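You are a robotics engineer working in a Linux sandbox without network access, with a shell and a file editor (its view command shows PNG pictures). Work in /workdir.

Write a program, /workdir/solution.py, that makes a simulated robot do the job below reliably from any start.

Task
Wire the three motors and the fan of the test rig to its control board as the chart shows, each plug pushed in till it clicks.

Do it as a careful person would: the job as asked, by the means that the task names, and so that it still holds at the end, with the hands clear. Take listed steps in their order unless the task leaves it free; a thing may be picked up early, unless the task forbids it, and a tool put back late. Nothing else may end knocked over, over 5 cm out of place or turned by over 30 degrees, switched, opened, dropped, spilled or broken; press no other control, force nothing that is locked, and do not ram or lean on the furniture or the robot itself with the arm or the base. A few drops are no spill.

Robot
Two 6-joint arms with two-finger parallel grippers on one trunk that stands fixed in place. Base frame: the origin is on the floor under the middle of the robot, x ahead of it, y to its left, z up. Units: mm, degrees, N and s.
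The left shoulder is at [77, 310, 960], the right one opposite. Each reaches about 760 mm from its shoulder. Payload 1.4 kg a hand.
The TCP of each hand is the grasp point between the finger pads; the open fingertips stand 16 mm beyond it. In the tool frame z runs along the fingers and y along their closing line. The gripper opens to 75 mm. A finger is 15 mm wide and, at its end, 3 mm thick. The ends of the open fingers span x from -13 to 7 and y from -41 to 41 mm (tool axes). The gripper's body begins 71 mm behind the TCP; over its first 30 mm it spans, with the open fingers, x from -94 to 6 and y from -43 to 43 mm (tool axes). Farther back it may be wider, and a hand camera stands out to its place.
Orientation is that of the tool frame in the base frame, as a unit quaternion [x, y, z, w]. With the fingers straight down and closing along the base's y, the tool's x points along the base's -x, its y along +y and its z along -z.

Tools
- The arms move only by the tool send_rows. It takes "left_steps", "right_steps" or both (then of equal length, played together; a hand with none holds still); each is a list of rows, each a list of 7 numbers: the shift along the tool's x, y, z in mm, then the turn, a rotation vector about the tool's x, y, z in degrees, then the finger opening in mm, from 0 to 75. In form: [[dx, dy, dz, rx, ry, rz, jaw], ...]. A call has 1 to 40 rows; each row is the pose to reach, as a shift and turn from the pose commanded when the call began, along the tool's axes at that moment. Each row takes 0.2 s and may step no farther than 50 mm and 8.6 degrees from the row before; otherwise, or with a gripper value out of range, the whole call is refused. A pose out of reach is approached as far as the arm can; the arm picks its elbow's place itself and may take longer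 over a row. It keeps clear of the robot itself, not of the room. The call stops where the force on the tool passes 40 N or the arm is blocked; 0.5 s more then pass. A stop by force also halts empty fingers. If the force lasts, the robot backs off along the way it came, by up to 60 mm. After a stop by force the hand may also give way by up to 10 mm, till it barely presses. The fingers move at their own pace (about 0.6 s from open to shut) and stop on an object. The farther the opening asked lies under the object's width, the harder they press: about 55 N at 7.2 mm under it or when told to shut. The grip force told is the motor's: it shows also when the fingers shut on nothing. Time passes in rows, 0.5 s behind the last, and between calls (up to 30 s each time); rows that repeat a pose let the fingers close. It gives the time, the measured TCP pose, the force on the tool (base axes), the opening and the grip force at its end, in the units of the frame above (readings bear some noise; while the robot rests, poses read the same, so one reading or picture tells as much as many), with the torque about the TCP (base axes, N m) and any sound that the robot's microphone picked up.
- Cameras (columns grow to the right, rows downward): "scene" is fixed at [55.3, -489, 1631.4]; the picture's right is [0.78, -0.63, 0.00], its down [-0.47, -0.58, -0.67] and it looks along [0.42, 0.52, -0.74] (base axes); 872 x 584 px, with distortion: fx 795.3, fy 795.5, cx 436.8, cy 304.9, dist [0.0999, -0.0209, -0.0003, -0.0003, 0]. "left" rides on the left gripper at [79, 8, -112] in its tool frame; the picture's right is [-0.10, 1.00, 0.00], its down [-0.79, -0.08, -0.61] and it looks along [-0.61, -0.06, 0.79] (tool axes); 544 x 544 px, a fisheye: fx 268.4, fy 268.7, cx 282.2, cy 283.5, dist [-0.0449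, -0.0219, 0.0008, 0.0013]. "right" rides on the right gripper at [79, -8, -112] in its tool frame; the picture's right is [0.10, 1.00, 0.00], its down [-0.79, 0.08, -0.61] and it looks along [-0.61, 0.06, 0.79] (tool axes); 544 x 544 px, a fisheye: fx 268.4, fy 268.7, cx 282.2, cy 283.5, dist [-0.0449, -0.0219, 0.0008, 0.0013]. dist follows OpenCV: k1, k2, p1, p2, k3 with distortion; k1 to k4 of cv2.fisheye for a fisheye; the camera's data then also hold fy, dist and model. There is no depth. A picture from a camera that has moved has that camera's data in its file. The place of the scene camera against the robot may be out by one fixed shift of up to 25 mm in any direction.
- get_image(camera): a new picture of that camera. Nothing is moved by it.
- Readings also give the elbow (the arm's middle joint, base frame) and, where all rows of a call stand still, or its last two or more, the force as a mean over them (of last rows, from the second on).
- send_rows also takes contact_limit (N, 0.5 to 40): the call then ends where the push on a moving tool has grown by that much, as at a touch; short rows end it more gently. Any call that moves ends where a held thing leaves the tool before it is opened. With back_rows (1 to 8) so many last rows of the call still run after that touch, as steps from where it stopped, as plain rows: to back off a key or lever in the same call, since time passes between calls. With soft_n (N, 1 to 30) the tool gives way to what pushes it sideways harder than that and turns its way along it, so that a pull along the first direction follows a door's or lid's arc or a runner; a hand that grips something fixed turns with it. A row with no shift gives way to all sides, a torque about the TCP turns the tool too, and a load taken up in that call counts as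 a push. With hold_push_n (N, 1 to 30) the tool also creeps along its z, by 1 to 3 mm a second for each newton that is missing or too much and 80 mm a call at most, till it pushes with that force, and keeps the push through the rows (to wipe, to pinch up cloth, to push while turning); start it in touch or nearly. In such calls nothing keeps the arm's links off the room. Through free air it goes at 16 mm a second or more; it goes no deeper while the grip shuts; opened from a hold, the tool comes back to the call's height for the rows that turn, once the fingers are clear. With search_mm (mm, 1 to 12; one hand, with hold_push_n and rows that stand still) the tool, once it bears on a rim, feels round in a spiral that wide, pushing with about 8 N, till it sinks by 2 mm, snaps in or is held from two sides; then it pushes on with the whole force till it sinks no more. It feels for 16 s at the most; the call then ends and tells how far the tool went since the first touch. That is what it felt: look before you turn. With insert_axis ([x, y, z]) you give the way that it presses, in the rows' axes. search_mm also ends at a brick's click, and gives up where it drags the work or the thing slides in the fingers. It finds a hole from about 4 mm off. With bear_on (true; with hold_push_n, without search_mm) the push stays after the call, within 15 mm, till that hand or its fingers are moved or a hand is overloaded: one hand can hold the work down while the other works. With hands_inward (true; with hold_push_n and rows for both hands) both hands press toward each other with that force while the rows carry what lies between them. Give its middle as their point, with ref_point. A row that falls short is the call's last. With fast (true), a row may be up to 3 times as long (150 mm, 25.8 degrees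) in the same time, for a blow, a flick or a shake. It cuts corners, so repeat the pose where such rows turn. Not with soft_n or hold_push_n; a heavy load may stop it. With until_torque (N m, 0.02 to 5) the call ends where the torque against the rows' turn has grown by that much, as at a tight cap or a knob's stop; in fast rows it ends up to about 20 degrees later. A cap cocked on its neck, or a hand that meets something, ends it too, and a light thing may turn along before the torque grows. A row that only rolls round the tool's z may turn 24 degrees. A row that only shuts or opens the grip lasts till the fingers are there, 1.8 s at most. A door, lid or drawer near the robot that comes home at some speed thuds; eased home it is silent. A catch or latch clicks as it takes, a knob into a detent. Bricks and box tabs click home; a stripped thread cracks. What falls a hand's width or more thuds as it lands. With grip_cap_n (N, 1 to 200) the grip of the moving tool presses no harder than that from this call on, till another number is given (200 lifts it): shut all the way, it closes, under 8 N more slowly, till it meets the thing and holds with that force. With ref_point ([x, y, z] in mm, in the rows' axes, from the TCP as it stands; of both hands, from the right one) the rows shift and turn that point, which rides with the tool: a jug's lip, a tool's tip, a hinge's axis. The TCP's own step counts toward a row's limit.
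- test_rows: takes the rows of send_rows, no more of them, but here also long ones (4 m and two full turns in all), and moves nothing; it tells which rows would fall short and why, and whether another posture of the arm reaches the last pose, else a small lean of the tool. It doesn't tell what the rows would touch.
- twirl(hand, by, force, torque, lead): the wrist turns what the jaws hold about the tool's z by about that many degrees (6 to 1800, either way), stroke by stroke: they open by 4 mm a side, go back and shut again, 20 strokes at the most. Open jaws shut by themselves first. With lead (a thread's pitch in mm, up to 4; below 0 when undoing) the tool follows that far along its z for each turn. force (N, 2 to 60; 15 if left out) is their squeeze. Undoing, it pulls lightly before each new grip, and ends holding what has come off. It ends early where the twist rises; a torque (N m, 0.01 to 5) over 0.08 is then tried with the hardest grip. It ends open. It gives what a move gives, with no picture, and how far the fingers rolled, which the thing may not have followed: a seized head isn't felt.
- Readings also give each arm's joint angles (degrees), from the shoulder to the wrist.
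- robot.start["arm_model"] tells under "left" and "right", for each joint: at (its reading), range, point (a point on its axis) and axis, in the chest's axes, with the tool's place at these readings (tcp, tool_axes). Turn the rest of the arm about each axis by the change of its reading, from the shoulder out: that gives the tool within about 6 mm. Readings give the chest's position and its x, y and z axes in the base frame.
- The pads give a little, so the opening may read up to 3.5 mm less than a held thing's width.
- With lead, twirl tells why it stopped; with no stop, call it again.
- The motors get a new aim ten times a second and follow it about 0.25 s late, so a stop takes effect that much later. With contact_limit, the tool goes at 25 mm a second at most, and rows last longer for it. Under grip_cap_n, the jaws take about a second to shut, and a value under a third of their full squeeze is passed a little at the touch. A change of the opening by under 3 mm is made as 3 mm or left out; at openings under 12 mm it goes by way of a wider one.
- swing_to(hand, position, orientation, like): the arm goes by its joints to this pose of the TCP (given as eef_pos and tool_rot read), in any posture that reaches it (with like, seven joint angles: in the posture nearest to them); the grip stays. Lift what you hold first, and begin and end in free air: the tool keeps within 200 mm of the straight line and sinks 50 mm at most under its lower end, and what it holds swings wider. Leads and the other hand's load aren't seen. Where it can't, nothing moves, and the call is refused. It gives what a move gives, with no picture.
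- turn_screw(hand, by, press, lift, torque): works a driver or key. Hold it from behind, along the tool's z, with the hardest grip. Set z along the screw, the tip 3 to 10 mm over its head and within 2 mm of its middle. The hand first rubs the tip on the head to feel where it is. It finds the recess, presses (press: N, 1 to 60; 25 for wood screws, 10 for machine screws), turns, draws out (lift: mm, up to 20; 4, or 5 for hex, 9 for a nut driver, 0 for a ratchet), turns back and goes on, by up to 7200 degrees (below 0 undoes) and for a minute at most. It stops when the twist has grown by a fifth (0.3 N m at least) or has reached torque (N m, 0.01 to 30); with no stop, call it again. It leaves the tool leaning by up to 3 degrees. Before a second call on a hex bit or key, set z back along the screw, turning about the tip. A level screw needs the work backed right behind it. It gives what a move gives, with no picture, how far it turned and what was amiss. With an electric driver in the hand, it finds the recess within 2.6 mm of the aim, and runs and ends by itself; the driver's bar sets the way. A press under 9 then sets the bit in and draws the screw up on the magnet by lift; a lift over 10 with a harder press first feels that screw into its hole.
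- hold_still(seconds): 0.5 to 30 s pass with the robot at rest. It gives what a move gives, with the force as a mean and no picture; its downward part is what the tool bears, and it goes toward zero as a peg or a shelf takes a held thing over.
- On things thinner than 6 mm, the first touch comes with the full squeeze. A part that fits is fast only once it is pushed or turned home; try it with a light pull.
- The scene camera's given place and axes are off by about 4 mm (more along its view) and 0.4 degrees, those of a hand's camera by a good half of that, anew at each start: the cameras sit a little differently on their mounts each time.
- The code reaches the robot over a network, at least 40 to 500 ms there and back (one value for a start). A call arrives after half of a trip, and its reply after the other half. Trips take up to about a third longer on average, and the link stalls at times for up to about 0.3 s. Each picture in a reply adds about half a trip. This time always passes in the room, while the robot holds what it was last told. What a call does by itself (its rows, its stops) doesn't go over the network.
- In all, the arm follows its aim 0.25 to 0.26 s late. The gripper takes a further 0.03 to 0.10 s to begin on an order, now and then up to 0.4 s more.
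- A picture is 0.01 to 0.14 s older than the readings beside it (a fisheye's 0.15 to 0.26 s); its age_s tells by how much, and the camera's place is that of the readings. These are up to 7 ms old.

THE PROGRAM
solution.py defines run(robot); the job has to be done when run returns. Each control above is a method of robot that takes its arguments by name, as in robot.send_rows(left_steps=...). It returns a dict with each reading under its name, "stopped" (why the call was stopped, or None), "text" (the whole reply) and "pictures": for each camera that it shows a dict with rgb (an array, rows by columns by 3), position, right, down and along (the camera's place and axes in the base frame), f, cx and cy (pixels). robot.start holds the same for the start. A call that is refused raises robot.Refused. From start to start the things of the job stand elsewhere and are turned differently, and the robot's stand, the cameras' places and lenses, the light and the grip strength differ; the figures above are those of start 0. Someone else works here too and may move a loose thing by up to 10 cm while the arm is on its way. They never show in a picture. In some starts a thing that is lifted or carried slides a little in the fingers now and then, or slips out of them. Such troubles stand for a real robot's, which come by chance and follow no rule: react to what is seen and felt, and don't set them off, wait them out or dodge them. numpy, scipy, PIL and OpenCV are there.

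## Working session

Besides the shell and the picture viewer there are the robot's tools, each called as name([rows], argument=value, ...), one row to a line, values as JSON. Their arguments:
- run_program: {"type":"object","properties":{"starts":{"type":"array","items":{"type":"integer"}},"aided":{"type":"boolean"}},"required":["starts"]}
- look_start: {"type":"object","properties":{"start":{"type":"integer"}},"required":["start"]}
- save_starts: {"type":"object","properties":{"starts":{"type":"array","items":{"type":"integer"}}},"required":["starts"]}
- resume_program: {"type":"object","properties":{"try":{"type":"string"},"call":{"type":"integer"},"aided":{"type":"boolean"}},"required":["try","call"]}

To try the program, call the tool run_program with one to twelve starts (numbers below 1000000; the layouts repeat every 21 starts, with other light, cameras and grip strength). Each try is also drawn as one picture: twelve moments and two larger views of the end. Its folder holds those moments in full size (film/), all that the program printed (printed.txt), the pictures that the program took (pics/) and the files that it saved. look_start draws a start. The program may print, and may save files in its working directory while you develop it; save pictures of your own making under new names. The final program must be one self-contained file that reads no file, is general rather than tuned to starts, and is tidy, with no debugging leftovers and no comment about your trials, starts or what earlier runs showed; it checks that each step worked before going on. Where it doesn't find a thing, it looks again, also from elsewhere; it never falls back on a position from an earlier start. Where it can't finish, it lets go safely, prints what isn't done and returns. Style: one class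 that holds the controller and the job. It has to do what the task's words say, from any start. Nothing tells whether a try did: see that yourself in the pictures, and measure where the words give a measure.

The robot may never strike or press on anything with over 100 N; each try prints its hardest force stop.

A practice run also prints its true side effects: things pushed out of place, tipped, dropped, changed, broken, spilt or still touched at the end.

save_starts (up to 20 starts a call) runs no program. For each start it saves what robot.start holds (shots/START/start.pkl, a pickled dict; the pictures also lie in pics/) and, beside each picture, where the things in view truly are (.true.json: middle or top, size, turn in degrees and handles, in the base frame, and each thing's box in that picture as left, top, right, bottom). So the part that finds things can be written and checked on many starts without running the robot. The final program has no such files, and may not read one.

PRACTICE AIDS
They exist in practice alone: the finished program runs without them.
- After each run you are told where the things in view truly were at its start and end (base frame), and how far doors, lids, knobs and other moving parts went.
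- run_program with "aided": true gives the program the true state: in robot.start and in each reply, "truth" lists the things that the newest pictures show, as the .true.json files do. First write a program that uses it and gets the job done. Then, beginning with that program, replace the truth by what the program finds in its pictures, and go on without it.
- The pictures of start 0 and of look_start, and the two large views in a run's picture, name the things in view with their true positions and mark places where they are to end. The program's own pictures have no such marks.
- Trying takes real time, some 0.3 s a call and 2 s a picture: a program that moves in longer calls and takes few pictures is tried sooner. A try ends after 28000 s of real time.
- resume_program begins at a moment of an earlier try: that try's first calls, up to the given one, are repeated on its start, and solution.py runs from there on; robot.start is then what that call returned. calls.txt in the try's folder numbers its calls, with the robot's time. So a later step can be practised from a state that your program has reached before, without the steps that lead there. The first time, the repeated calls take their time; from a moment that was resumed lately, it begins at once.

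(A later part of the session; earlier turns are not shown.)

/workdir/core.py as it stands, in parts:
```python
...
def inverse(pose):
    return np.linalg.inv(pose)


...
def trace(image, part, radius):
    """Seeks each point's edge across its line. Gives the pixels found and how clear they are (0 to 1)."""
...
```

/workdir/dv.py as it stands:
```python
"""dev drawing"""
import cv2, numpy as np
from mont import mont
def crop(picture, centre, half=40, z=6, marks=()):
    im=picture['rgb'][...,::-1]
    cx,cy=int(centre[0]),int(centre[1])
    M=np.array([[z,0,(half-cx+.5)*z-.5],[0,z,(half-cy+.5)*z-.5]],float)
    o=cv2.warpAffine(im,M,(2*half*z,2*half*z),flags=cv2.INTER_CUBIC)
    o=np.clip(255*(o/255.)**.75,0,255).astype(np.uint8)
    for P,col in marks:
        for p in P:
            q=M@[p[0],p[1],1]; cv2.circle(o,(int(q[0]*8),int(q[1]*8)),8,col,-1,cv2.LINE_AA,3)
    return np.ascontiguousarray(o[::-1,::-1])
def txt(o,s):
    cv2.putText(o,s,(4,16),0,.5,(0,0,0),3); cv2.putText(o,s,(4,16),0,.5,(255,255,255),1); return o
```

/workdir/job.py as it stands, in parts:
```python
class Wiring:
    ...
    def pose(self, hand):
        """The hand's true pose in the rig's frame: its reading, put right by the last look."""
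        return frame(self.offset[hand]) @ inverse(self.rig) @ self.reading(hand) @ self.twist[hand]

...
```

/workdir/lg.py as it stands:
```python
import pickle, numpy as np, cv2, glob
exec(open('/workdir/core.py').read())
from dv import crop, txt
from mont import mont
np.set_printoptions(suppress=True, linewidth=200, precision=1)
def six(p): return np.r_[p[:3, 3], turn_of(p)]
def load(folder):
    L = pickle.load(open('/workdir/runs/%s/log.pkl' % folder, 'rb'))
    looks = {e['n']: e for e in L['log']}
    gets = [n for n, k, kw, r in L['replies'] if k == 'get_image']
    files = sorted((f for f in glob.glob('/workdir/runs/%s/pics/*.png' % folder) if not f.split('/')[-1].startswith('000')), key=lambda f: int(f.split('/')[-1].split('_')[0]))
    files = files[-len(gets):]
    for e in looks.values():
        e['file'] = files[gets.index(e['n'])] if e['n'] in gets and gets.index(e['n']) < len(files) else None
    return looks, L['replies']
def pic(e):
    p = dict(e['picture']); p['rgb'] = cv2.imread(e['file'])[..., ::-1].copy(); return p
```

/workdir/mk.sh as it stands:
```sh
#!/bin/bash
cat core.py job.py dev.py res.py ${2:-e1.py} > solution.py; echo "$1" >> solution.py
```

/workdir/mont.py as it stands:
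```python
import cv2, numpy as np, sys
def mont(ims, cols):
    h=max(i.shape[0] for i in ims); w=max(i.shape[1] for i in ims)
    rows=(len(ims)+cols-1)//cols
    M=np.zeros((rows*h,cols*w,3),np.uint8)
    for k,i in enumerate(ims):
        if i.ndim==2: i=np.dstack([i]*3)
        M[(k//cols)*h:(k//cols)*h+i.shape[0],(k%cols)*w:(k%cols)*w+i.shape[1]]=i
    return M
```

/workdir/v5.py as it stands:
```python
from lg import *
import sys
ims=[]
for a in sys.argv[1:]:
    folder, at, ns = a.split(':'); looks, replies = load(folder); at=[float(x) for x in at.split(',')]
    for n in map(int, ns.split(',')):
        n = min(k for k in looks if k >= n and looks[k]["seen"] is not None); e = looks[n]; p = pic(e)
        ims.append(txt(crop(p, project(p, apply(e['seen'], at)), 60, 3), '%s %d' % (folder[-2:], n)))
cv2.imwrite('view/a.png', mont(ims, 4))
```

resume_program(try="030_start33", call=315)

```text
start 33: the program ran to its end; ended at 500 s after 21 calls; force stops 0; side effects: blue motor lead a is still touched; picture: runs/035_start33/film.png
truly, at the start (base frame, mm): green lead middle [320.0, 97.0, 757.0]; green plug middle [416.0, 148.0, 760.0], turned -89.0 degrees; green plug middle [417.0, 48.0, 760.0], turned -89.0 degrees; red lead middle [322.0, -59.0, 757.0]; red plug middle [418.0, -7.0, 760.0], turned -89.0 degrees; red plug middle [419.0, -107.0, 760.0], turned -89.0 degrees; blue lead middle [324.0, -213.0, 757.0]; blue plug middle [420.0, -162.0, 760.0], turned -89.0 degrees; blue plug middle [421.0, -262.0, 760.0], turned -89.0 degrees; fan lead middle [365.0, -397.0, 756.0]; yellow plug middle [423.0, -337.0, 761.0], turned -89.0 degrees; test rig middle [407.0, -137.0, 782.0], turned -89.0 degrees; wiring chart middle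 [699.0, -176.0, 873.0], turned -91.0 degrees
truly, at the end (base frame, mm): green lead middle [401.0, -4.0, 769.0]; green plug middle [481.0, 108.0, 776.0], turned -87.0 degrees; green plug middle [482.0, -115.0, 776.0], turned -91.0 degrees; red lead middle [385.0, -30.0, 764.0]; red plug middle [482.0, 14.0, 776.0], turned -91.0 degrees; red plug middle [482.0, -74.0, 776.0], turned -89.0 degrees; blue lead middle [361.0, -192.0, 760.0]; blue plug middle [482.0, -158.0, 775.0], turned -88.0 degrees; blue plug middle [426.0, -264.0, 760.0], turned -100.0 degrees; fan lead middle [366.0, -397.0, 756.0]; yellow plug middle [424.0, -337.0, 761.0], turned -90.0 degrees; test rig middle [410.0, -137.0, 782.0], turned -90.0 degrees; wiring chart middle [699.0, -176.0, 873.0], turned -91.0 degrees
start tip [ 0.4 -0.1 -0.8] ang [ 1.2 -0.5  0.5] slide -0.2 F [-1.0, 0.5, -0.4] [0.01, 0.03, 0.04] [461.0, -151.2, 797.3] False
squared tip [ 0.4 -0.1 -0.8] ang [ 0.8 -0.4  0.4] slide -0.3 F [-0.6, 0.52, -0.81] [0.01, 0.05, 0.06] [460.8, -151.0, 797.1] False
entered tip [ 0.9 -0.2 -0.8] ang [ 0.2 -0.4  0.3] slide -0.3 F [-7.5, 0.4, -1.0] [-0.02, 0.11, 0.01] [464.3, -153.0, 799.0] False
12 tip [ 3.  -0.2 -0.7] ang [ 0.4 -1.1  0.4] slide -0.3 F [-9.09, -0.54, -1.86] [-0.04, 0.21, 0.02] [466.4, -153.4, 799.3] False
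14 tip [ 3.9 -0.1 -0.6] ang [ 0.5 -1.3  0.6] slide -0.5 F [-8.9, 0.28, -4.3] [-0.02, 0.28, 0.02] [468.0, -153.8, 799.8] False
16 tip [ 5.9 -0.1 -0.5] ang [ 0.5 -1.5  0.4] slide -0.5 F [-10.93, 0.86, -3.79] [-0.11, 0.31, 0.04] [470.3, -154.0, 800.2] True
```

```bash
cd /workdir; ls runs | tail -5; diff job.py job_v2.py && diff core.py core_v2.py && echo same; ./mk.sh "RESUME = ('027_start30', 697, 30); CASE = ('right', 'board Y'); SQUARE = 1; AMP = 3"; tail -3 solution.py
```

```text
031_start49
032_start45
033_start45
034_start29
035_start33
same
        if w.clicked or w.reply['stopped']: break
    w.relax(H); w.relax(O)
RESUME = ('027_start30', 697, 30); CASE = ('right', 'board Y'); SQUARE = 1; AMP = 3
```

resume_program(try="027_start30", call=697)

```text
start 30: the program ran to its end; ended at 1109 s after 27 calls; force stops 0; side effects: green motor lead b is still touched; picture: runs/036_start30/film.png
truly, at the start (base frame, mm): green lead middle [327.0, 85.0, 757.0]; green plug middle [422.0, 137.0, 760.0], turned -89.0 degrees; green plug middle [425.0, 37.0, 760.0], turned -89.0 degrees; red lead middle [331.0, -71.0, 757.0]; red plug middle [426.0, -18.0, 760.0], turned -89.0 degrees; red plug middle [429.0, -118.0, 760.0], turned -89.0 degrees; blue lead middle [335.0, -225.0, 757.0]; blue plug middle [430.0, -173.0, 760.0], turned -89.0 degrees; blue plug middle [433.0, -273.0, 760.0], turned -89.0 degrees; fan lead middle [378.0, -409.0, 756.0]; yellow plug middle [435.0, -348.0, 761.0], turned -89.0 degrees; test rig middle [417.0, -148.0, 782.0], turned -89.0 degrees; wiring chart middle [700.0, -176.0, 873.0], turned -91.0 degrees
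truly, at the end (base frame, mm): green lead middle [407.0, -17.0, 766.0]; green plug middle [484.0, 98.0, 776.0], turned -85.0 degrees; green plug middle [489.0, -125.0, 775.0], turned -89.0 degrees; red lead middle [387.0, -34.0, 761.0]; red plug middle [486.0, 4.0, 776.0], turned -90.0 degrees; red plug middle [481.0, -83.0, 773.0], turned -95.0 degrees; blue lead middle [398.0, -232.0, 764.0]; blue plug middle [490.0, -168.0, 776.0], turned -87.0 degrees; blue plug middle [494.0, -296.0, 776.0], turned -89.0 degrees; fan lead middle [408.0, -321.0, 760.0]; yellow plug middle [492.0, -210.0, 776.0], turned -88.0 degrees; test rig middle [417.0, -148.0, 782.0], turned -89.0 degrees; wiring chart middle [700.0, -176.0, 873.0], turned -91.0 degrees
start tip [ 1.7  0.  -0.3] ang [ 0.   0.1 -1.2] slide -2.8 F [2.7, -0.5, 0.2] [-0.04, 0.09, 0.01] [468.4, -122.7, 793.3] False
squared tip [ 1.6  0.  -0.2] ang [ 0.   0.1 -0.9] slide -3.2 F [-0.12, 0.26, 0.63] [0.02, 0.03, -0.03] [468.8, -123.2, 793.0] False
entered tip [ 1.6 -0.  -0.2] ang [-0.  -0.  -0.5] slide -2.9 F [-9.2, 0.6, 0.1] [0.08, 0.14, 0.03] [471.8, -124.6, 795.2] False
12 tip [ 2.  -0.1 -0.1] ang [ 0.4 -0.3 -0.3] slide -2.9 F [-8.61, 0.1, -3.42] [-0.1, 0.28, -0.02] [472.2, -124.9, 795.1] False
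14 tip [ 2.3 -0.2  0. ] ang [ 0.2 -0.7 -0.3] slide -2.8 F [-10.2, -0.02, -2.93] [-0.15, 0.32, 0.02] [473.0, -125.1, 795.0] False
16 tip [ 2.8 -0.2  0.2] ang [-0.1 -0.5 -0.3] slide -2.8 F [-14.65, -0.09, -0.53] [-0.13, 0.19, -0.05] [474.2, -125.3, 795.4] False
18 tip [ 3.3 -0.3  0.4] ang [-0.2 -0.8 -0.3] slide -2.9 F [-13.55, -0.43, -2.94] [-0.06, 0.35, 0.0] [474.7, -125.3, 796.2] False
20 tip [ 5.3 -0.2  1.2] ang [-0.1 -1.1 -0.6] slide -2.3 F [-14.82, 0.1, -3.29] [-0.03, 0.34, -0.02] [477.1, -125.6, 797.0] False
22 tip [ 7.4 -0.1  1.6] ang [ 0.  -1.6 -0.5] slide -2.4 F [-16.16, 0.04, -2.5] [-0.09, 0.39, 0.12] [479.5, -125.6, 797.5] True
```

```bash
cd /workdir; python - <<'E'
from lg import *
looks, replies = load('031_start45')
for n,k,kw,r in replies:
    if (549<=n<=578 or 765<=n<=796) :
        if k=='send_rows':
            h='left' if 'left_steps' in kw else 'right'
            print(n,h,r[h+'_eef_pos'],r[h+'_contact_force'],r[h+'_joint angles'],r.get('stopped'), {a:b for a,b in r.items() if a in('note','short','warning')})
        elif n in looks and looks[n]['seen'] is not None:
            e=looks[n]; print('   pose',six(inverse(e['mount']@e['seen'])), 'aim', six(e['aim'])[:3])
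print(replies[570][3].keys())
E
grep -E "^(5[4-7][0-9]) " runs/031_start45/trace.txt; python v5.py 031_start45:50,112,8:551,553,555,557,559,567,573,577
```

```text
   pose [ -3.6  24.3 155.2   0.7 153.7  -0.1] aim [ 288.3 -189.2  906.1]
550 right [305.9, -89.7, 832.2] [-0.2, -0.8, 0.7] [48.4, 8.5, 0.0, 134.3, 14.0, 115.8, 45.5] None {}
   pose [ 37.1 114.2  76.6  19.  145.3  -5.8] aim [308.5 -90.4 831.1]
552 right [308.0, -87.7, 822.6] [-0.2, -0.5, 0.3] [48.6, 10.5, 0.0, 134.8, 11.2, 116.3, 46.0] None {}
   pose [ 39.6 115.7  67.3  19.6 144.9  -5.9] aim [308.  -88.  801.6]
554 right [308.1, -87.6, 820.9] [-0.8, -0.8, -0.3] [48.5, 10.9, 0.0, 134.9, 10.8, 116.3, 46.0] None {}
   pose [ 39.8 115.8  65.3  19.6 144.7  -5.8] aim [308.  -88.3 785.3]
556 right [308.1, -87.6, 820.9] [0.1, 0.2, 0.0] [48.5, 10.9, 0.0, 134.9, 10.8, 116.3, 46.0] None {}
   pose [ 39.8 115.8  65.3  19.6 144.7  -5.8] aim [307.9 -88.4 773.6]
558 right [308.1, -87.6, 820.9] [-0.3, 0.1, -0.2] [48.5, 10.9, 0.0, 134.9, 10.8, 116.3, 46.0] None {}
   pose [ 39.7 115.9  65.3  19.6 144.7  -5.8] aim [307.8 -88.4 773.6]
560 right [308.1, -87.6, 820.9] [0.3, 0.5, -0.1] [48.5, 10.9, 0.0, 134.9, 10.8, 116.3, 46.0] None {}
   pose [ 39.8 115.9  65.3  19.6 144.7  -5.8] aim [308.  -88.3 773.6]
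562 right [324.4, -161.7, 837.8] [-0.8, 1.1, 0.5] [28.0, 10.1, 0.0, 127.1, 27.8, 94.7, 15.1] None {}
   pose [ 37.7  40.4  84.2   0.4 163.9   0.4] aim [ 325.9 -158.2  840.6]
564 right [292.0, -22.9, 841.0] [0.0, -0.1, 0.4] [50.1, 23.4, 0.0, 108.0, 37.2, 99.0, 36.2] None {}
   pose [ 40.9 181.8  84.7  -0.7 165.6   0.9] aim [292.3 -22.7 838.6]
566 right [307.2, -85.3, 833.4] [0.3, 0.6, -0.5] [49.5, 9.8, 0.0, 132.4, 15.9, 117.7, 47.6] None {}
   pose [ 38.6 119.1  77.7  20.  144.9  -7.5] aim [306.7 -88.2 834.9]
568 right [307.6, -86.4, 824.6] [-0.4, 0.0, 0.9] [49.4, 10.6, 0.0, 134.3, 12.1, 117.7, 47.4] None {}
   pose [ 39.2 118.4  68.7  20.2 144.   -6.6] aim [308.9 -89.2 802.3]
570 right [307.9, -85.9, 824.6] [-0.5, 0.7, 0.3] [49.4, 10.6, 0.0, 134.3, 11.9, 117.7, 47.4] None {}
   pose [ 39.4 118.7  68.8  20.3 144.   -6.6] aim [308.5 -89.8 786.4]
572 right [307.9, -85.9, 824.6] [0.1, -0.2, 0.0] [49.4, 10.6, 0.0, 134.3, 11.9, 117.7, 47.4] None {}
   pose [ 39.3 118.7  68.7  20.3 144.   -6.6] aim [308.7 -89.6 774.4]
574 right [307.9, -85.9, 824.6] [0.5, 0.4, -0.2] [49.4, 10.6, 0.0, 134.3, 11.9, 117.7, 47.4] None {}
   pose [ 39.4 118.7  68.7  20.3 144.   -6.6] aim [308.8 -89.6 774.4]
576 right [307.9, -85.9, 824.6] [-0.4, 0.3, 0.2] [49.4, 10.6, 0.0, 134.3, 11.9, 117.7, 47.4] None {}
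   pose [ 39.4 118.7  68.7  20.3 144.   -6.6] aim [308.7 -89.6 774.5]
578 right [306.2, -85.5, 869.0] [0.0, 0.3, -1.4] [49.6, 4.6, 0.0, 128.7, 24.4, 117.7, 47.6] None {}
   pose [ 44.4 159.8  81.3   2.2 144.7  -0.4] aim [300.3 -47.3 833.8]
766 right [301.0, -43.9, 823.7] [0.2, 0.5, 0.1] [53.4, 13.3, 0.0, 131.8, 7.3, 113.0, 37.1] None {}
   pose [ 43.7 159.1  67.7   2.  144.7  -0.3] aim [297.9 -45.3 802. ]
768 right [301.0, -43.9, 823.7] [-0.1, 0.6, 0.6] [53.4, 13.3, 0.0, 131.8, 7.3, 113.0, 37.1] None {}
   pose [ 43.7 159.1  67.7   2.  144.7  -0.3] aim [297.  -45.5 786. ]
770 right [301.0, -43.9, 823.7] [-0.2, -0.2, -0.1] [53.4, 13.3, 0.0, 131.8, 7.3, 113.0, 37.1] None {}
   pose [ 43.7 159.1  67.7   2.1 144.7  -0.3] aim [297.1 -45.4 774. ]
772 right [301.0, -43.9, 823.7] [-0.5, 0.3, 0.6] [53.4, 13.3, 0.0, 131.8, 7.3, 113.0, 37.1] None {}
   pose [ 43.7 159.1  67.7   2.1 144.7  -0.4] aim [297.  -45.5 774. ]
774 right [301.0, -43.9, 823.7] [-0.7, -0.1, 0.4] [53.4, 13.3, 0.0, 131.8, 7.3, 113.0, 37.1] None {}
   pose [ 43.7 159.1  67.7   2.1 144.7  -0.3] aim [297.  -45.6 774. ]
776 right [312.7, -113.5, 839.5] [-1.7, 0.0, 0.5] [36.9, 13.7, 0.0, 121.9, 31.0, 97.0, 23.7] None {}
   pose [ 38.3  90.1  85.1   0.3 164.7   0.1] aim [ 314.5 -113.1  841. ]
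778 right [310.5, -113.3, 883.0] [0.0, -0.2, -1.2] [37.2, 9.4, 0.0, 116.1, 41.6, 97.0, 23.9] None {}
779 right [303.0, -279.2, 959.8] [-0.2, 0.4, -0.2] [4.7, -5.7, 0.0, 113.7, 62.0, 90.9, 4.7] None {}
780 left [280.4, 21.0, 844.6] [-0.4, 0.3, -0.1] [52.7, 23.4, 0.0, 106.7, 44.2, 105.4, 62.9] None {}
   pose [ 39.7 228.2  88.6   0.6 165.1  -0.4] aim [280.   21.7 841.3]
782 left [280.0, 20.2, 883.7] [-0.7, 0.5, 0.0] [52.8, 20.7, 0.0, 101.0, 53.0, 105.4, 63.0] None {}
783 left [296.0, 279.7, 957.0] [0.0, 0.6, -0.6] [4.6, -7.4, 0.0, 115.8, 61.4, 90.9, 5.0] None {}
784 right [295.1, -50.0, 837.9] [-1.5, -0.8, -0.2] [53.4, 9.8, 0.0, 131.8, 11.4, 112.9, 37.4] None {}
   pose [ 36.1 155.3  81.8   2.1 145.3  -0.7] aim [296.4 -47.2 834.3]
786 right [296.7, -46.5, 826.2] [-0.3, -0.6, 0.2] [53.6, 12.1, 0.0, 132.4, 8.1, 112.9, 37.5] None {}
   pose [ 38.9 157.8  70.1   2.3 145.   -0.4] aim [296.8 -46.4 804.1]
788 right [296.7, -46.5, 826.2] [-0.2, 0.5, 1.2] [53.6, 12.1, 0.0, 132.4, 8.1, 112.9, 37.6] None {}
   pose [ 38.9 157.7  70.1   2.3 145.   -0.4] aim [296.3 -46.  788. ]
790 right [296.9, -46.3, 824.9] [-0.2, -0.3, 0.1] [53.6, 12.4, 0.0, 132.4, 7.9, 112.9, 37.6] None {}
   pose [ 39.  157.9  68.9   2.2 145.   -0.4] aim [296.3 -45.9 776. ]
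792 right [296.9, -46.3, 825.0] [0.0, -0.2, 0.1] [53.6, 12.4, 0.0, 132.4, 7.9, 112.9, 37.6] None {}
   pose [ 39.  157.9  68.9   2.2 145.   -0.4] aim [296.4 -45.9 775.9]
794 right [296.9, -46.3, 825.0] [0.4, 0.2, -0.1] [53.6, 12.4, 0.0, 132.4, 7.9, 112.9, 37.6] None {}
   pose [ 39.  157.9  68.9   2.2 145.1  -0.4] aim [296.4 -45.9 776. ]
796 right [296.1, -47.5, 869.5] [-0.6, -1.1, -1.7] [53.6, 6.2, 0.0, 127.3, 19.7, 112.9, 37.4] None {}
dict_keys(['stopped', 'text', 'taken'])
541 0.87 lay 5273 [ 62.2 154.5  -3.2] [ 15 135   0]
546 !! send_rows None thud
549 0.93 socket board Y 0.0 -2.0 0.0
549 0.93 blob green 543 [ 58.8 109.9 -15. ] 0.92
551 0.86 down 60 0.93 plug [ 58.8 109.7 -16.2] err [-2.4 -1.3 -1.9 -0.   1.4  1.3]
553 0.85 down 28 0.98 plug [ 58.7 109.8 -15.5] err [-0.2  0.7 21.   0.1  1.   0.1]
555 0.84 down 12 0.99 plug [ 58.6 109.7 -15.7] err [ 0.1  0.9 35.   0.1  0.9  0.3]
557 0.84 down 0 0.96 plug [ 58.6 109.8 -15.6] err [ 0.1  0.9 46.9  0.2  0.9  0.2]
559 0.84 down 0 0.94 plug [ 58.7 109.6 -16.3] err [-0.1  1.  47.   0.2  0.9  1. ]
561 0.84 down 0 0.91 plug [ 58.6 109.7 -16.2] err [ 0.1  1.  47.   0.2  0.9  0.8]
563 0.93 blob green 570 [ 59.  109.8 -15.6] 0.93
565 0.91 blob green 442 [ 58.9 109.2 -16.1] 0.97
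565 0.91 RAISED [ 58.8 109.9 -15. ] [ 47.  112.7   6.8 -15.8]
577 0.86 trouble board Y the fingers don't get round the plug
```

View /workdir/view/a.png

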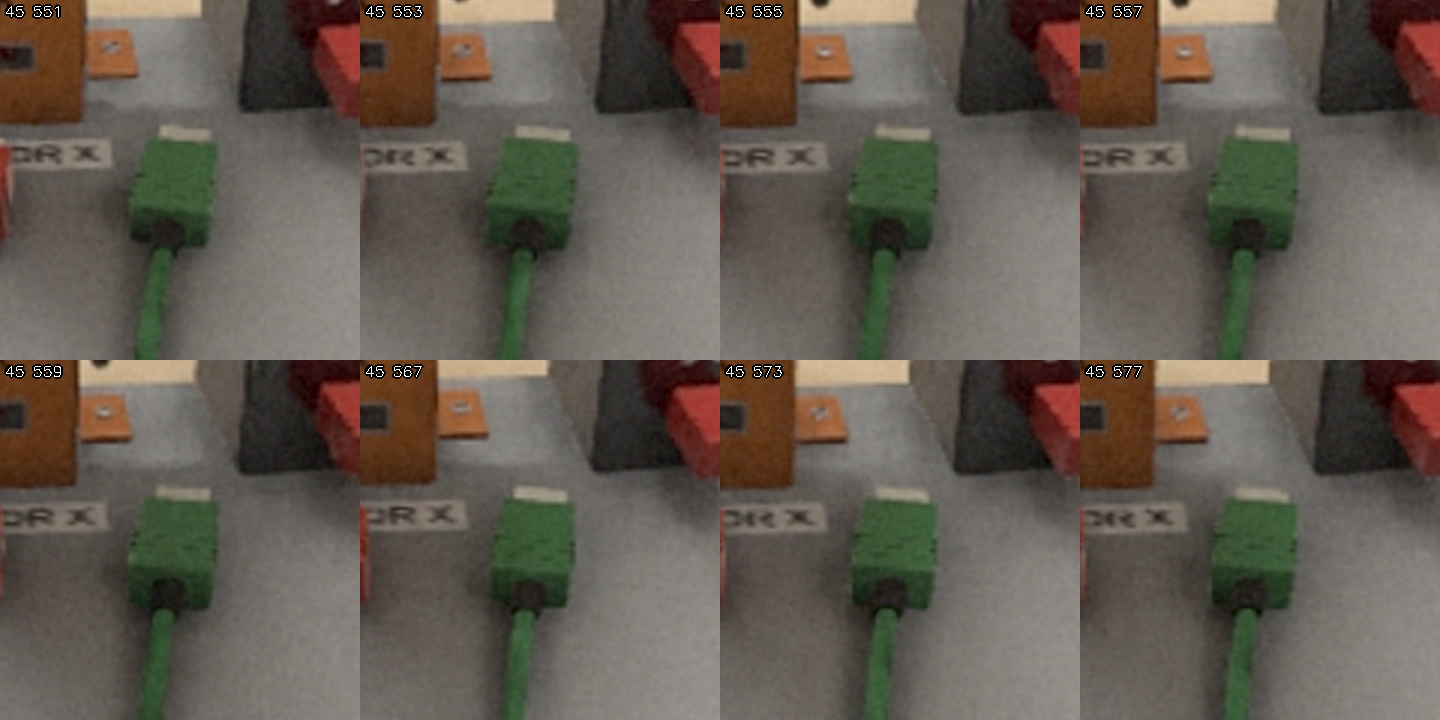

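```bash
cd /workdir; python - <<'E'
from lg import *
import os
looks, replies = load('031_start45')
print(replies[555][3]['text'][:900])
for f in sorted(glob.glob('runs/0[23]*/log.pkl')):
    name=f.split('/')[1]
    try: L=pickle.load(open(f,'rb'))
    except Exception as e: continue
    reps={n:r for n,k,kw,r in L['replies'] if 'left_eef_pos' in r}
    prev={}; out=[]
    for e in L['log']:
        if e.get('seen') is None: continue
        ks=[k for k in reps if k<=e['n']]
        if not ks: continue
        r=reps[max(ks)]; h=e['hand']
        pos=np.array(r[h+'_eef_pos']); pose=inverse(e['mount']@e['seen'])
        d=pos[:2]-pose[:2,3]
        if h in prev and np.linalg.norm(d-prev[h][0])>30+.12*np.linalg.norm(pos-prev[h][1]): out.append((e['n'],h,np.round(d-prev[h][0])))
        prev[h]=(d,pos)
    short=[n for n,r in reps.items() if 'short' in r.get('text','') or 'reach' in r.get('text','')]
    if out or short: print(name,out[:4],'short',short[:6],len(short))
E
```

```text
time_s: 838.2
left_eef_pos: [300.9, 277.7, 958.9]
left_tool_rot: [-0.003, 0.996, 0.001, 0.091]
left_contact_force: [0.2, 0.9, -1.5]
left_ft_torque: [-0.01, 0.01, 0.02]
left_finger_gap: 74.5
left_grip_force: 0.0
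left_joint angles: [5.0, -6.5, 0.0, 114.6, 61.5, 91.0, 5.3]
left_elbow: [49.8, 300.7, 1222.0]
right_eef_pos: [308.1, -87.6, 820.9]
right_tool_rot: [0.025, 0.954, -0.006, 0.298]
right_contact_force: [0.1, 0.2, 0.0]
right_ft_torque: [0.0, 0.0, -0.03]
right_finger_gap: 26.5
right_grip_force: 0.1
right_joint angles: [48.5, 10.9, 0.0, 134.9, 10.8, 116.3, 46.0]
right_elbow: [106.0, -248.0, 1219.0]
right hand out of reach, approached as far as the arm can: row 1 (row 1: the arm would meet the robot's body; short by 8.0 mm and 0.0 degrees)
right joints allow a turn about the tool's z of: [70.0, -170.0]
chest position: [0.1, -0.0, 959.9]
chest axes: [[1.0, 0.0, 0.0], [0.0, 1.0, 0.0], [0.0,
020_start3 [] short [21] 1
021_start6 [] short [80, 302, 304] 3
022_start11 [] short [191, 266, 268] 3
022_start13 [] short [279, 334] 2
022_start8 [] short [149, 151, 187, 189, 263, 265] 11
025_start18 [] short [275] 1
026_start24 [] short [304] 1
027_start28 [] short [18, 19] 2
027_start29 [] short [296, 297] 2
028_start29 [(176, 'left', array([-55., -16.])), (894, 'left', array([-49.,  17.])), (909, 'left', array([58., -5.])), (925, 'right', array([51., -7.]))] short [486, 658, 708, 761, 781, 817] 13
028_start30 [] short [182, 184, 186, 188, 190, 192] 144
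028_start31 [] short [145, 146] 2
029_start29 [] short [306] 1
029_start31 [] short [148, 149] 2
030_start33 [] short [178] 1
030_start34 [] short [418] 1
031_start43 [] short [267] 1
031_start45 [(147, 'left', array([-54.,   9.])), (154, 'left', array([-41.,  39.])), (160, 'right', array([-77.,  37.])), (541, 'right', array([ -32., -114.]))] short [122, 321, 422, 482, 490, 491] 228
031_start49 [] short [271] 1
032_start45 [] short [7] 1
033_start45 [] short [7] 1
```

```bash
cd /workdir; python - <<'E'
import pickle,re
for name in ['025_start18','026_start24','027_start28','027_start29','028_start30','028_start31','029_start29','029_start31','030_start33','030_start34','031_start43','031_start49','032_start45']:
    L=pickle.load(open('runs/%s/log.pkl'%name,'rb')); c=0
    for n,k,kw,r in L['replies']:
        for l in r.get('text','').split('\n'):
            if 'reach' in l and c<3:
                h=l.split()[0]; c+=1
                print(name,n,r[h+'_eef_pos'],r[h+'_finger_gap'],l[50:190])
E
grep -E "^(17[0-9]|18[0-9]|19[0-9]) " runs/028_start30/trace.txt | cut -c1-140; python - <<'E'
import json,glob
xs=[]
for f in sorted(glob.glob('/workdir/shots/*/pics/*scene.true.json'))+sorted(glob.glob('/workdir/shots/*/*scene.true.json')):
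    t=json.load(open(f))
    t=t if isinstance(t,list) else t.get('things',t)
    for o in t:
        if o.get('name')=='test rig': xs.append((f.split('/')[3],o.get('middle')))
print(xs)
E
```

```text
025_start18 275 [323.3, 44.5, 766.4] 0.0 rm can: row 8 (row 8: the arm would meet the robot's body; short by 12.0 mm and 2.0 degrees)
026_start24 304 [327.7, 35.7, 763.9] 0.0 rm can: row 9 (row 9: the arm would meet the robot's body; short by 8.0 mm and 2.0 degrees)
027_start28 18 [377.8, 122.6, 805.2] 16.2 rm can: row 17 (row 17: joint 6 at its end (1 is at the shoulder); short by 2.0 mm and 3.0 degrees)
027_start28 19 [379.7, 126.3, 804.4] 16.2 rm can: row 2 (row 2: joint 6 at its end (1 is at the shoulder); short by 6.0 mm and 2.0 degrees)
027_start29 296 [499.3, -13.6, 807.3] 26.1 arm can: row 2 (row 2: joint 4 at its end (1 is at the shoulder); short by 25.0 mm and 0.0 degrees)
027_start29 297 [497.6, -10.1, 818.2] 26.1 arm can: row 1 (row 1: joint 4 at its end (1 is at the shoulder); short by 14.0 mm and 0.0 degrees)
028_start30 182 [410.8, 56.8, 846.0] 25.9 arm can: row 11 (row 11: joint 4 at its end (1 is at the shoulder); short by 6.0 mm and 2.0 degrees)
028_start30 184 [410.3, 57.9, 847.8] 25.9 arm can: row 1 (row 1: the arm can't take that pose from this posture; short by 6.0 mm and 1.0 degrees)
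028_start30 186 [405.8, 59.9, 834.9] 25.9 arm can: row 2 (row 2: the arm can't take that pose from this posture; short by 9.0 mm and 2.0 degrees)
028_start31 145 [410.8, -35.8, 810.9] 16.0 arm can: row 18 (row 18: joint 6 at its end (1 is at the shoulder); short by 1.0 mm and 5.0 degrees)
028_start31 146 [411.0, -36.5, 810.5] 16.0 arm can: row 1 (row 1: joint 6 at its end (1 is at the shoulder); short by 4.0 mm and 3.0 degrees)
029_start29 306 [499.3, -11.0, 819.2] 26.1 arm can: row 2 (row 2: joint 4 at its end (1 is at the shoulder); short by 17.0 mm and 0.0 degrees)
029_start31 148 [419.7, -50.2, 810.9] 16.1 arm can: row 18 (row 18: joint 6 at its end (1 is at the shoulder); short by 2.0 mm and 4.0 degrees)
029_start31 149 [420.1, -50.8, 810.9] 16.1 arm can: row 1 (row 1: joint 6 at its end (1 is at the shoulder); short by 4.0 mm and 3.0 degrees)
030_start33 178 [340.4, -30.4, 770.3] 0.0 arm can: row 9 (row 9: the arm would meet the robot's body; short by 9.0 mm and 2.0 degrees)
030_start34 418 [356.6, -105.8, 765.7] 0.0 arm can: row 9 (row 9: the arm would meet the robot's body; short by 5.0 mm and 1.0 degrees)
031_start43 267 [347.9, 85.6, 772.8] 0.0 rm can: row 8 (row 8: the arm would meet the robot's body; short by 18.0 mm and 4.0 degrees)
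031_start49 271 [321.4, 35.9, 771.8] 0.0 rm can: row 8 (row 8: the arm would meet the robot's body; short by 11.0 mm and 2.0 degrees)
032_start45 7 [333.0, -49.6, 763.2] 0.0 arm can: row 9 (row 9: the arm would meet the robot's body; short by 16.0 mm and 3.0 degrees)
170 0.90 down 0 0.74 plug [ 34.5 173.5   5.6] err [ 0.1 -0.3  0.  -0.3 -0.4 -0.4]
172 0.90 ASKEW board Y -19 251 72
181 0.95 socket board Y 0.0 -2.0 0.0
181 0.95 blob green 550 [ -8.4 253.1  71.1] 0.86
183 0.89 down 60 0.88 plug [-10.2 250.5  72. ] err [-45.3 -20.8   5.3  -1.3  -1.7 -14.1]
185 0.89 down 28 0.89 plug [-10.7 250.2  73.3] err [-40.4 -21.5  44.9  -1.6  -3.4 -14.8]
187 0.89 down 12 0.82 plug [ -9.8 249.2  71.1] err [-37.3 -17.9  49.1  -1.3  -2.8 -11.3]
189 0.89 down 0 0.88 plug [ -9.7 249.1  71.1] err [-38.6 -16.   53.4  -1.   -1.8 -10.6]
191 0.89 down 0 0.83 plug [ -9.6 249.9  70.5] err [-33.5 -13.7  56.7  -1.4  -2.9  -8.8]
193 0.89 down 0 0.74 plug [ -9.8 249.1  70.5] err [-32.6 -12.8  50.8  -0.9  -2.7  -8.3]
193 0.89 trouble board Y the fingers don't get round the plug
197 0.94 socket board Y 0.0 -2.0 0.0
197 0.94 blob green 556 [ -8.5 252.6  71.2] 0.86
199 0.90 down 60 0.85 plug [ -9.3 249.3  69.6] err [-43.2 -19.8   6.   -1.2  -1.7 -11.2]
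[('1', None), ('10', None), ('11', None), ('12', None), ('13', None), ('14', None), ('15', None), ('16', None), ('17', None), ('18', None), ('19', None), ('2', None), ('20', None), ('22', None), ('23', None), ('3', None), ('4', None), ('42', None), ('5', None), ('6', None), ('7', None), ('8', None), ('9', None)]
```

```bash
cd /workdir; python - <<'E'
import glob, numpy as np
g=[]
for f in sorted(glob.glob('runs/02[5679]*/trace.txt')+glob.glob('runs/03[01]*/trace.txt')):
    for l in open(f):
        t=l.split()
        if len(t)>3 and t[2]=='socket' and float(t[-1])>.45 and float(t[-3])>.3: g.append((-float(t[-2]),f.split('/')[1],t[0],t[3]+t[4],t[-1]))
g.sort()
a=np.array([x[0] for x in g]); print(len(a), np.percentile(a,[1,10,50,90,95,98]))
for x in g[-28:]: print(x)
E
grep -l pop runs/*/trace.txt | head; grep -h "pop" runs/0[23]*/trace.txt | head -20
```

```text
runs/027_start30/trace.txt
runs/028_start29/trace.txt
runs/031_start45/trace.txt
588 !! send_rows None pop
838 !! send_rows None pop
539 !! send_rows None popTraceback (most recent call last):
  File "<stdin>", line 6, in <module>
ValueError: could not convert string to float: 'X'
```

```bash
cd /workdir; python - <<'E'
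import glob, numpy as np
g=[]
for f in sorted(glob.glob('runs/02[5679]*/trace.txt')+glob.glob('runs/03[01]*/trace.txt')):
    for l in open(f):
        t=l.split()
        if len(t)>3 and t[2]=='socket' and float(t[-1])>.45: g.append((-float(t[-2]),f.split('/')[1],t[0],t[3]+t[4],t[-3],t[-1]))
g.sort()
a=np.array([x[0] for x in g]); print(len(a), np.percentile(a,[1,10,50,90,95,98]))
for x in g[-28:]: print(x)
E
grep -E "^(8[3-9][0-9]) " runs/028_start29/trace.txt | cut -c1-120 | head -20; grep -E "^(4[4-7][0-9]) " runs/031_start45/trace.txt | cut -c1-120
```

```text
528 [0.9   1.9   2.6   3.23  3.6   4.392]
(3.6, '031_start48', '115', 'motorY', '1.0', '0.52')
(3.6, '031_start49', '155', 'boardY', '1.0', '0.86')
(3.7, '029_start31', '194', 'boardY', '1.0', '0.93')
(3.7, '029_start31', '377', 'boardY', '1.0', '0.66')
(3.7, '029_start31', '381', 'motorX', '1.0', '0.74')
(3.7, '031_start45', '154', 'motorY', '1.0', '0.59')
(3.7, '031_start45', '496', 'motorY', '1.0', '0.92')
(3.8, '025_start20', '276', 'boardZ', 'Z', '0.73')
(3.8, '026_start25', '404', 'boardX', '1.0', '0.88')
(3.8, '030_start36', '441', 'motorX', '1.0', '0.84')
(3.8, '031_start39', '159', 'boardY', '1.0', '0.84')
(3.8, '031_start48', '446', 'boardZ', '1.0', '0.77')
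(3.9, '029_start31', '58', 'motorX', '1.0', '0.94')
(4.0, '031_start48', '237', 'boardZ', '1.0', '0.95')
(4.3, '029_start30', '258', 'boardZ', '1.0', '0.97')
(4.3, '029_start31', '379', 'boardX', '1.0', '0.99')
(4.3, '031_start45', '455', 'motorY', '0.98', '0.61')
(4.5, '031_start45', '453', 'motorY', '1.0', '0.75')
(4.7, '031_start45', '1325', 'motorY', '1.0', '0.88')
(4.7, '031_start45', '457', 'motorY', '0.95', '0.78')
(4.7, '031_start45', '459', 'motorY', '1.0', '0.77')
(4.8, '031_start45', '461', 'motorY', '0.96', '0.64')
(9.4, '027_start30', '672', 'boardY', '1.0', '0.87')
(9.8, '031_start48', '113', 'motorY', '0.97', '0.9')
(9.9, '027_start30', '674', 'boardY', '1.0', '0.74')
(10.2, '027_start30', '670', 'boardY', '1.0', '0.93')
(12.5, '027_start30', '778', 'boardX', '1.0', '0.8')
(12.7, '027_start30', '780', 'boardX', '1.0', '0.68')
838 !! send_rows None pop
843 0.87 tip [-5.6  1.9 -4.7] [ 7.5 38.1 -3.1] [-7.8, -3.0, 2.0] False
843 0.87 trouble motor X the plug doesn't click
853 0.82 socket motor X 0.0 -10.2 0.19
853 0.82 blob red 486 [ 60.1 115.4  -5.7] 0.8
855 0.75 down 60 0.88 plug [ 60.7 116.8  -1.3] err [-8.9 -4.4  1.2 -1.  -0.5 -3.7]
857 0.74 down 28 0.73 plug [ 60.  117.4  -1.2] err [ 0.3 -4.3 -0.3 -0.6 -0.4 -0.8]
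859 0.72 down 12 0.72 plug [ 61.2 117.3  -0.4] err [-1.3 -0.3  0.5  0.1  0.1 -0.7]
861 0.69 down 0 0.6 plug [ 61.9 117.5  -0.2] err [ 0.4 -1.7  1.4 -0.2  0.  -0.4]
862 0.69 trouble motor X the plug has to be laid straight first
867 0.72 lay 3662 [ 61.9 117.5  -0.2] [ 15 118   0]
875 0.83 socket motor X 0.0 -10.6 0.19
875 0.83 blob red 190 [ 90.8 115.2  -1.9] 0.89
877 0.78 down 60 0.49 plug [ 92.3 115.7  -1.5] err [ -9.2 -10.8   2.   -1.2   1.1  -0.3]
879 0.72 down 28 0.41 plug [ 93.5 115.4  -1.7] err [ 1.6 -2.2  0.7 -0.4 -0.8  0.3]
881 0.71 down 12 0.43 plug [ 94.4 115.7  -1.3] err [ 2.5 -5.1  2.7 -0.7 -1.  -0.5]
883 0.71 down 0 0.39 plug [ 94.4 115.7  -0.7] err [ 3.2 -4.9 13.2 -0.6 -1.6 -1.2]
885 0.68 down 0 0.43 plug [ 93.8 115.7  -1.7] err [ 4.6 -4.2 12.  -0.1 -1.8  0.3]
887 0.70 down 0 0.43 plug [ 93.  115.7  -1.7] err [ 5.4 -4.2 12.  -0.1 -1.8  0.2]
887 0.70 trouble motor X the fingers don't get round the plug
441 0.95 socket board Z 1.0 -3.2 0.79
443 0.95 socket board Y 0.0 -1.8 0.0
445 0.93 socket board Y 0.0 -2.1 0.0
447 0.95 socket board X 1.0 -3.1 0.86
451 0.87 socket motor X 1.0 -3.1 0.98
453 0.90 socket motor Y 1.0 -4.5 0.75
455 0.88 socket motor Y 0.98 -4.3 0.61
457 0.84 socket motor Y 0.95 -4.7 0.78
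459 0.83 socket motor Y 1.0 -4.7 0.77
461 0.84 socket motor Y 0.96 -4.8 0.64
471 0.82 shut 16.1 51.8 [-0.9  0.   1.   0.   0.   0. ]
471 0.82 held 16.1 -0.2 -0.9 0.95
473 0.83 tip [ 6.2  0.1 -0.8] [-0.2 -0.5 -0.2] [-9.0, 0.2, 0.0] False
476 0.82 tip [ 6.2  0.1 -0.8] [-0.1 -0.8 -0.5] [-1.5, 0.6, 2.4] False
```

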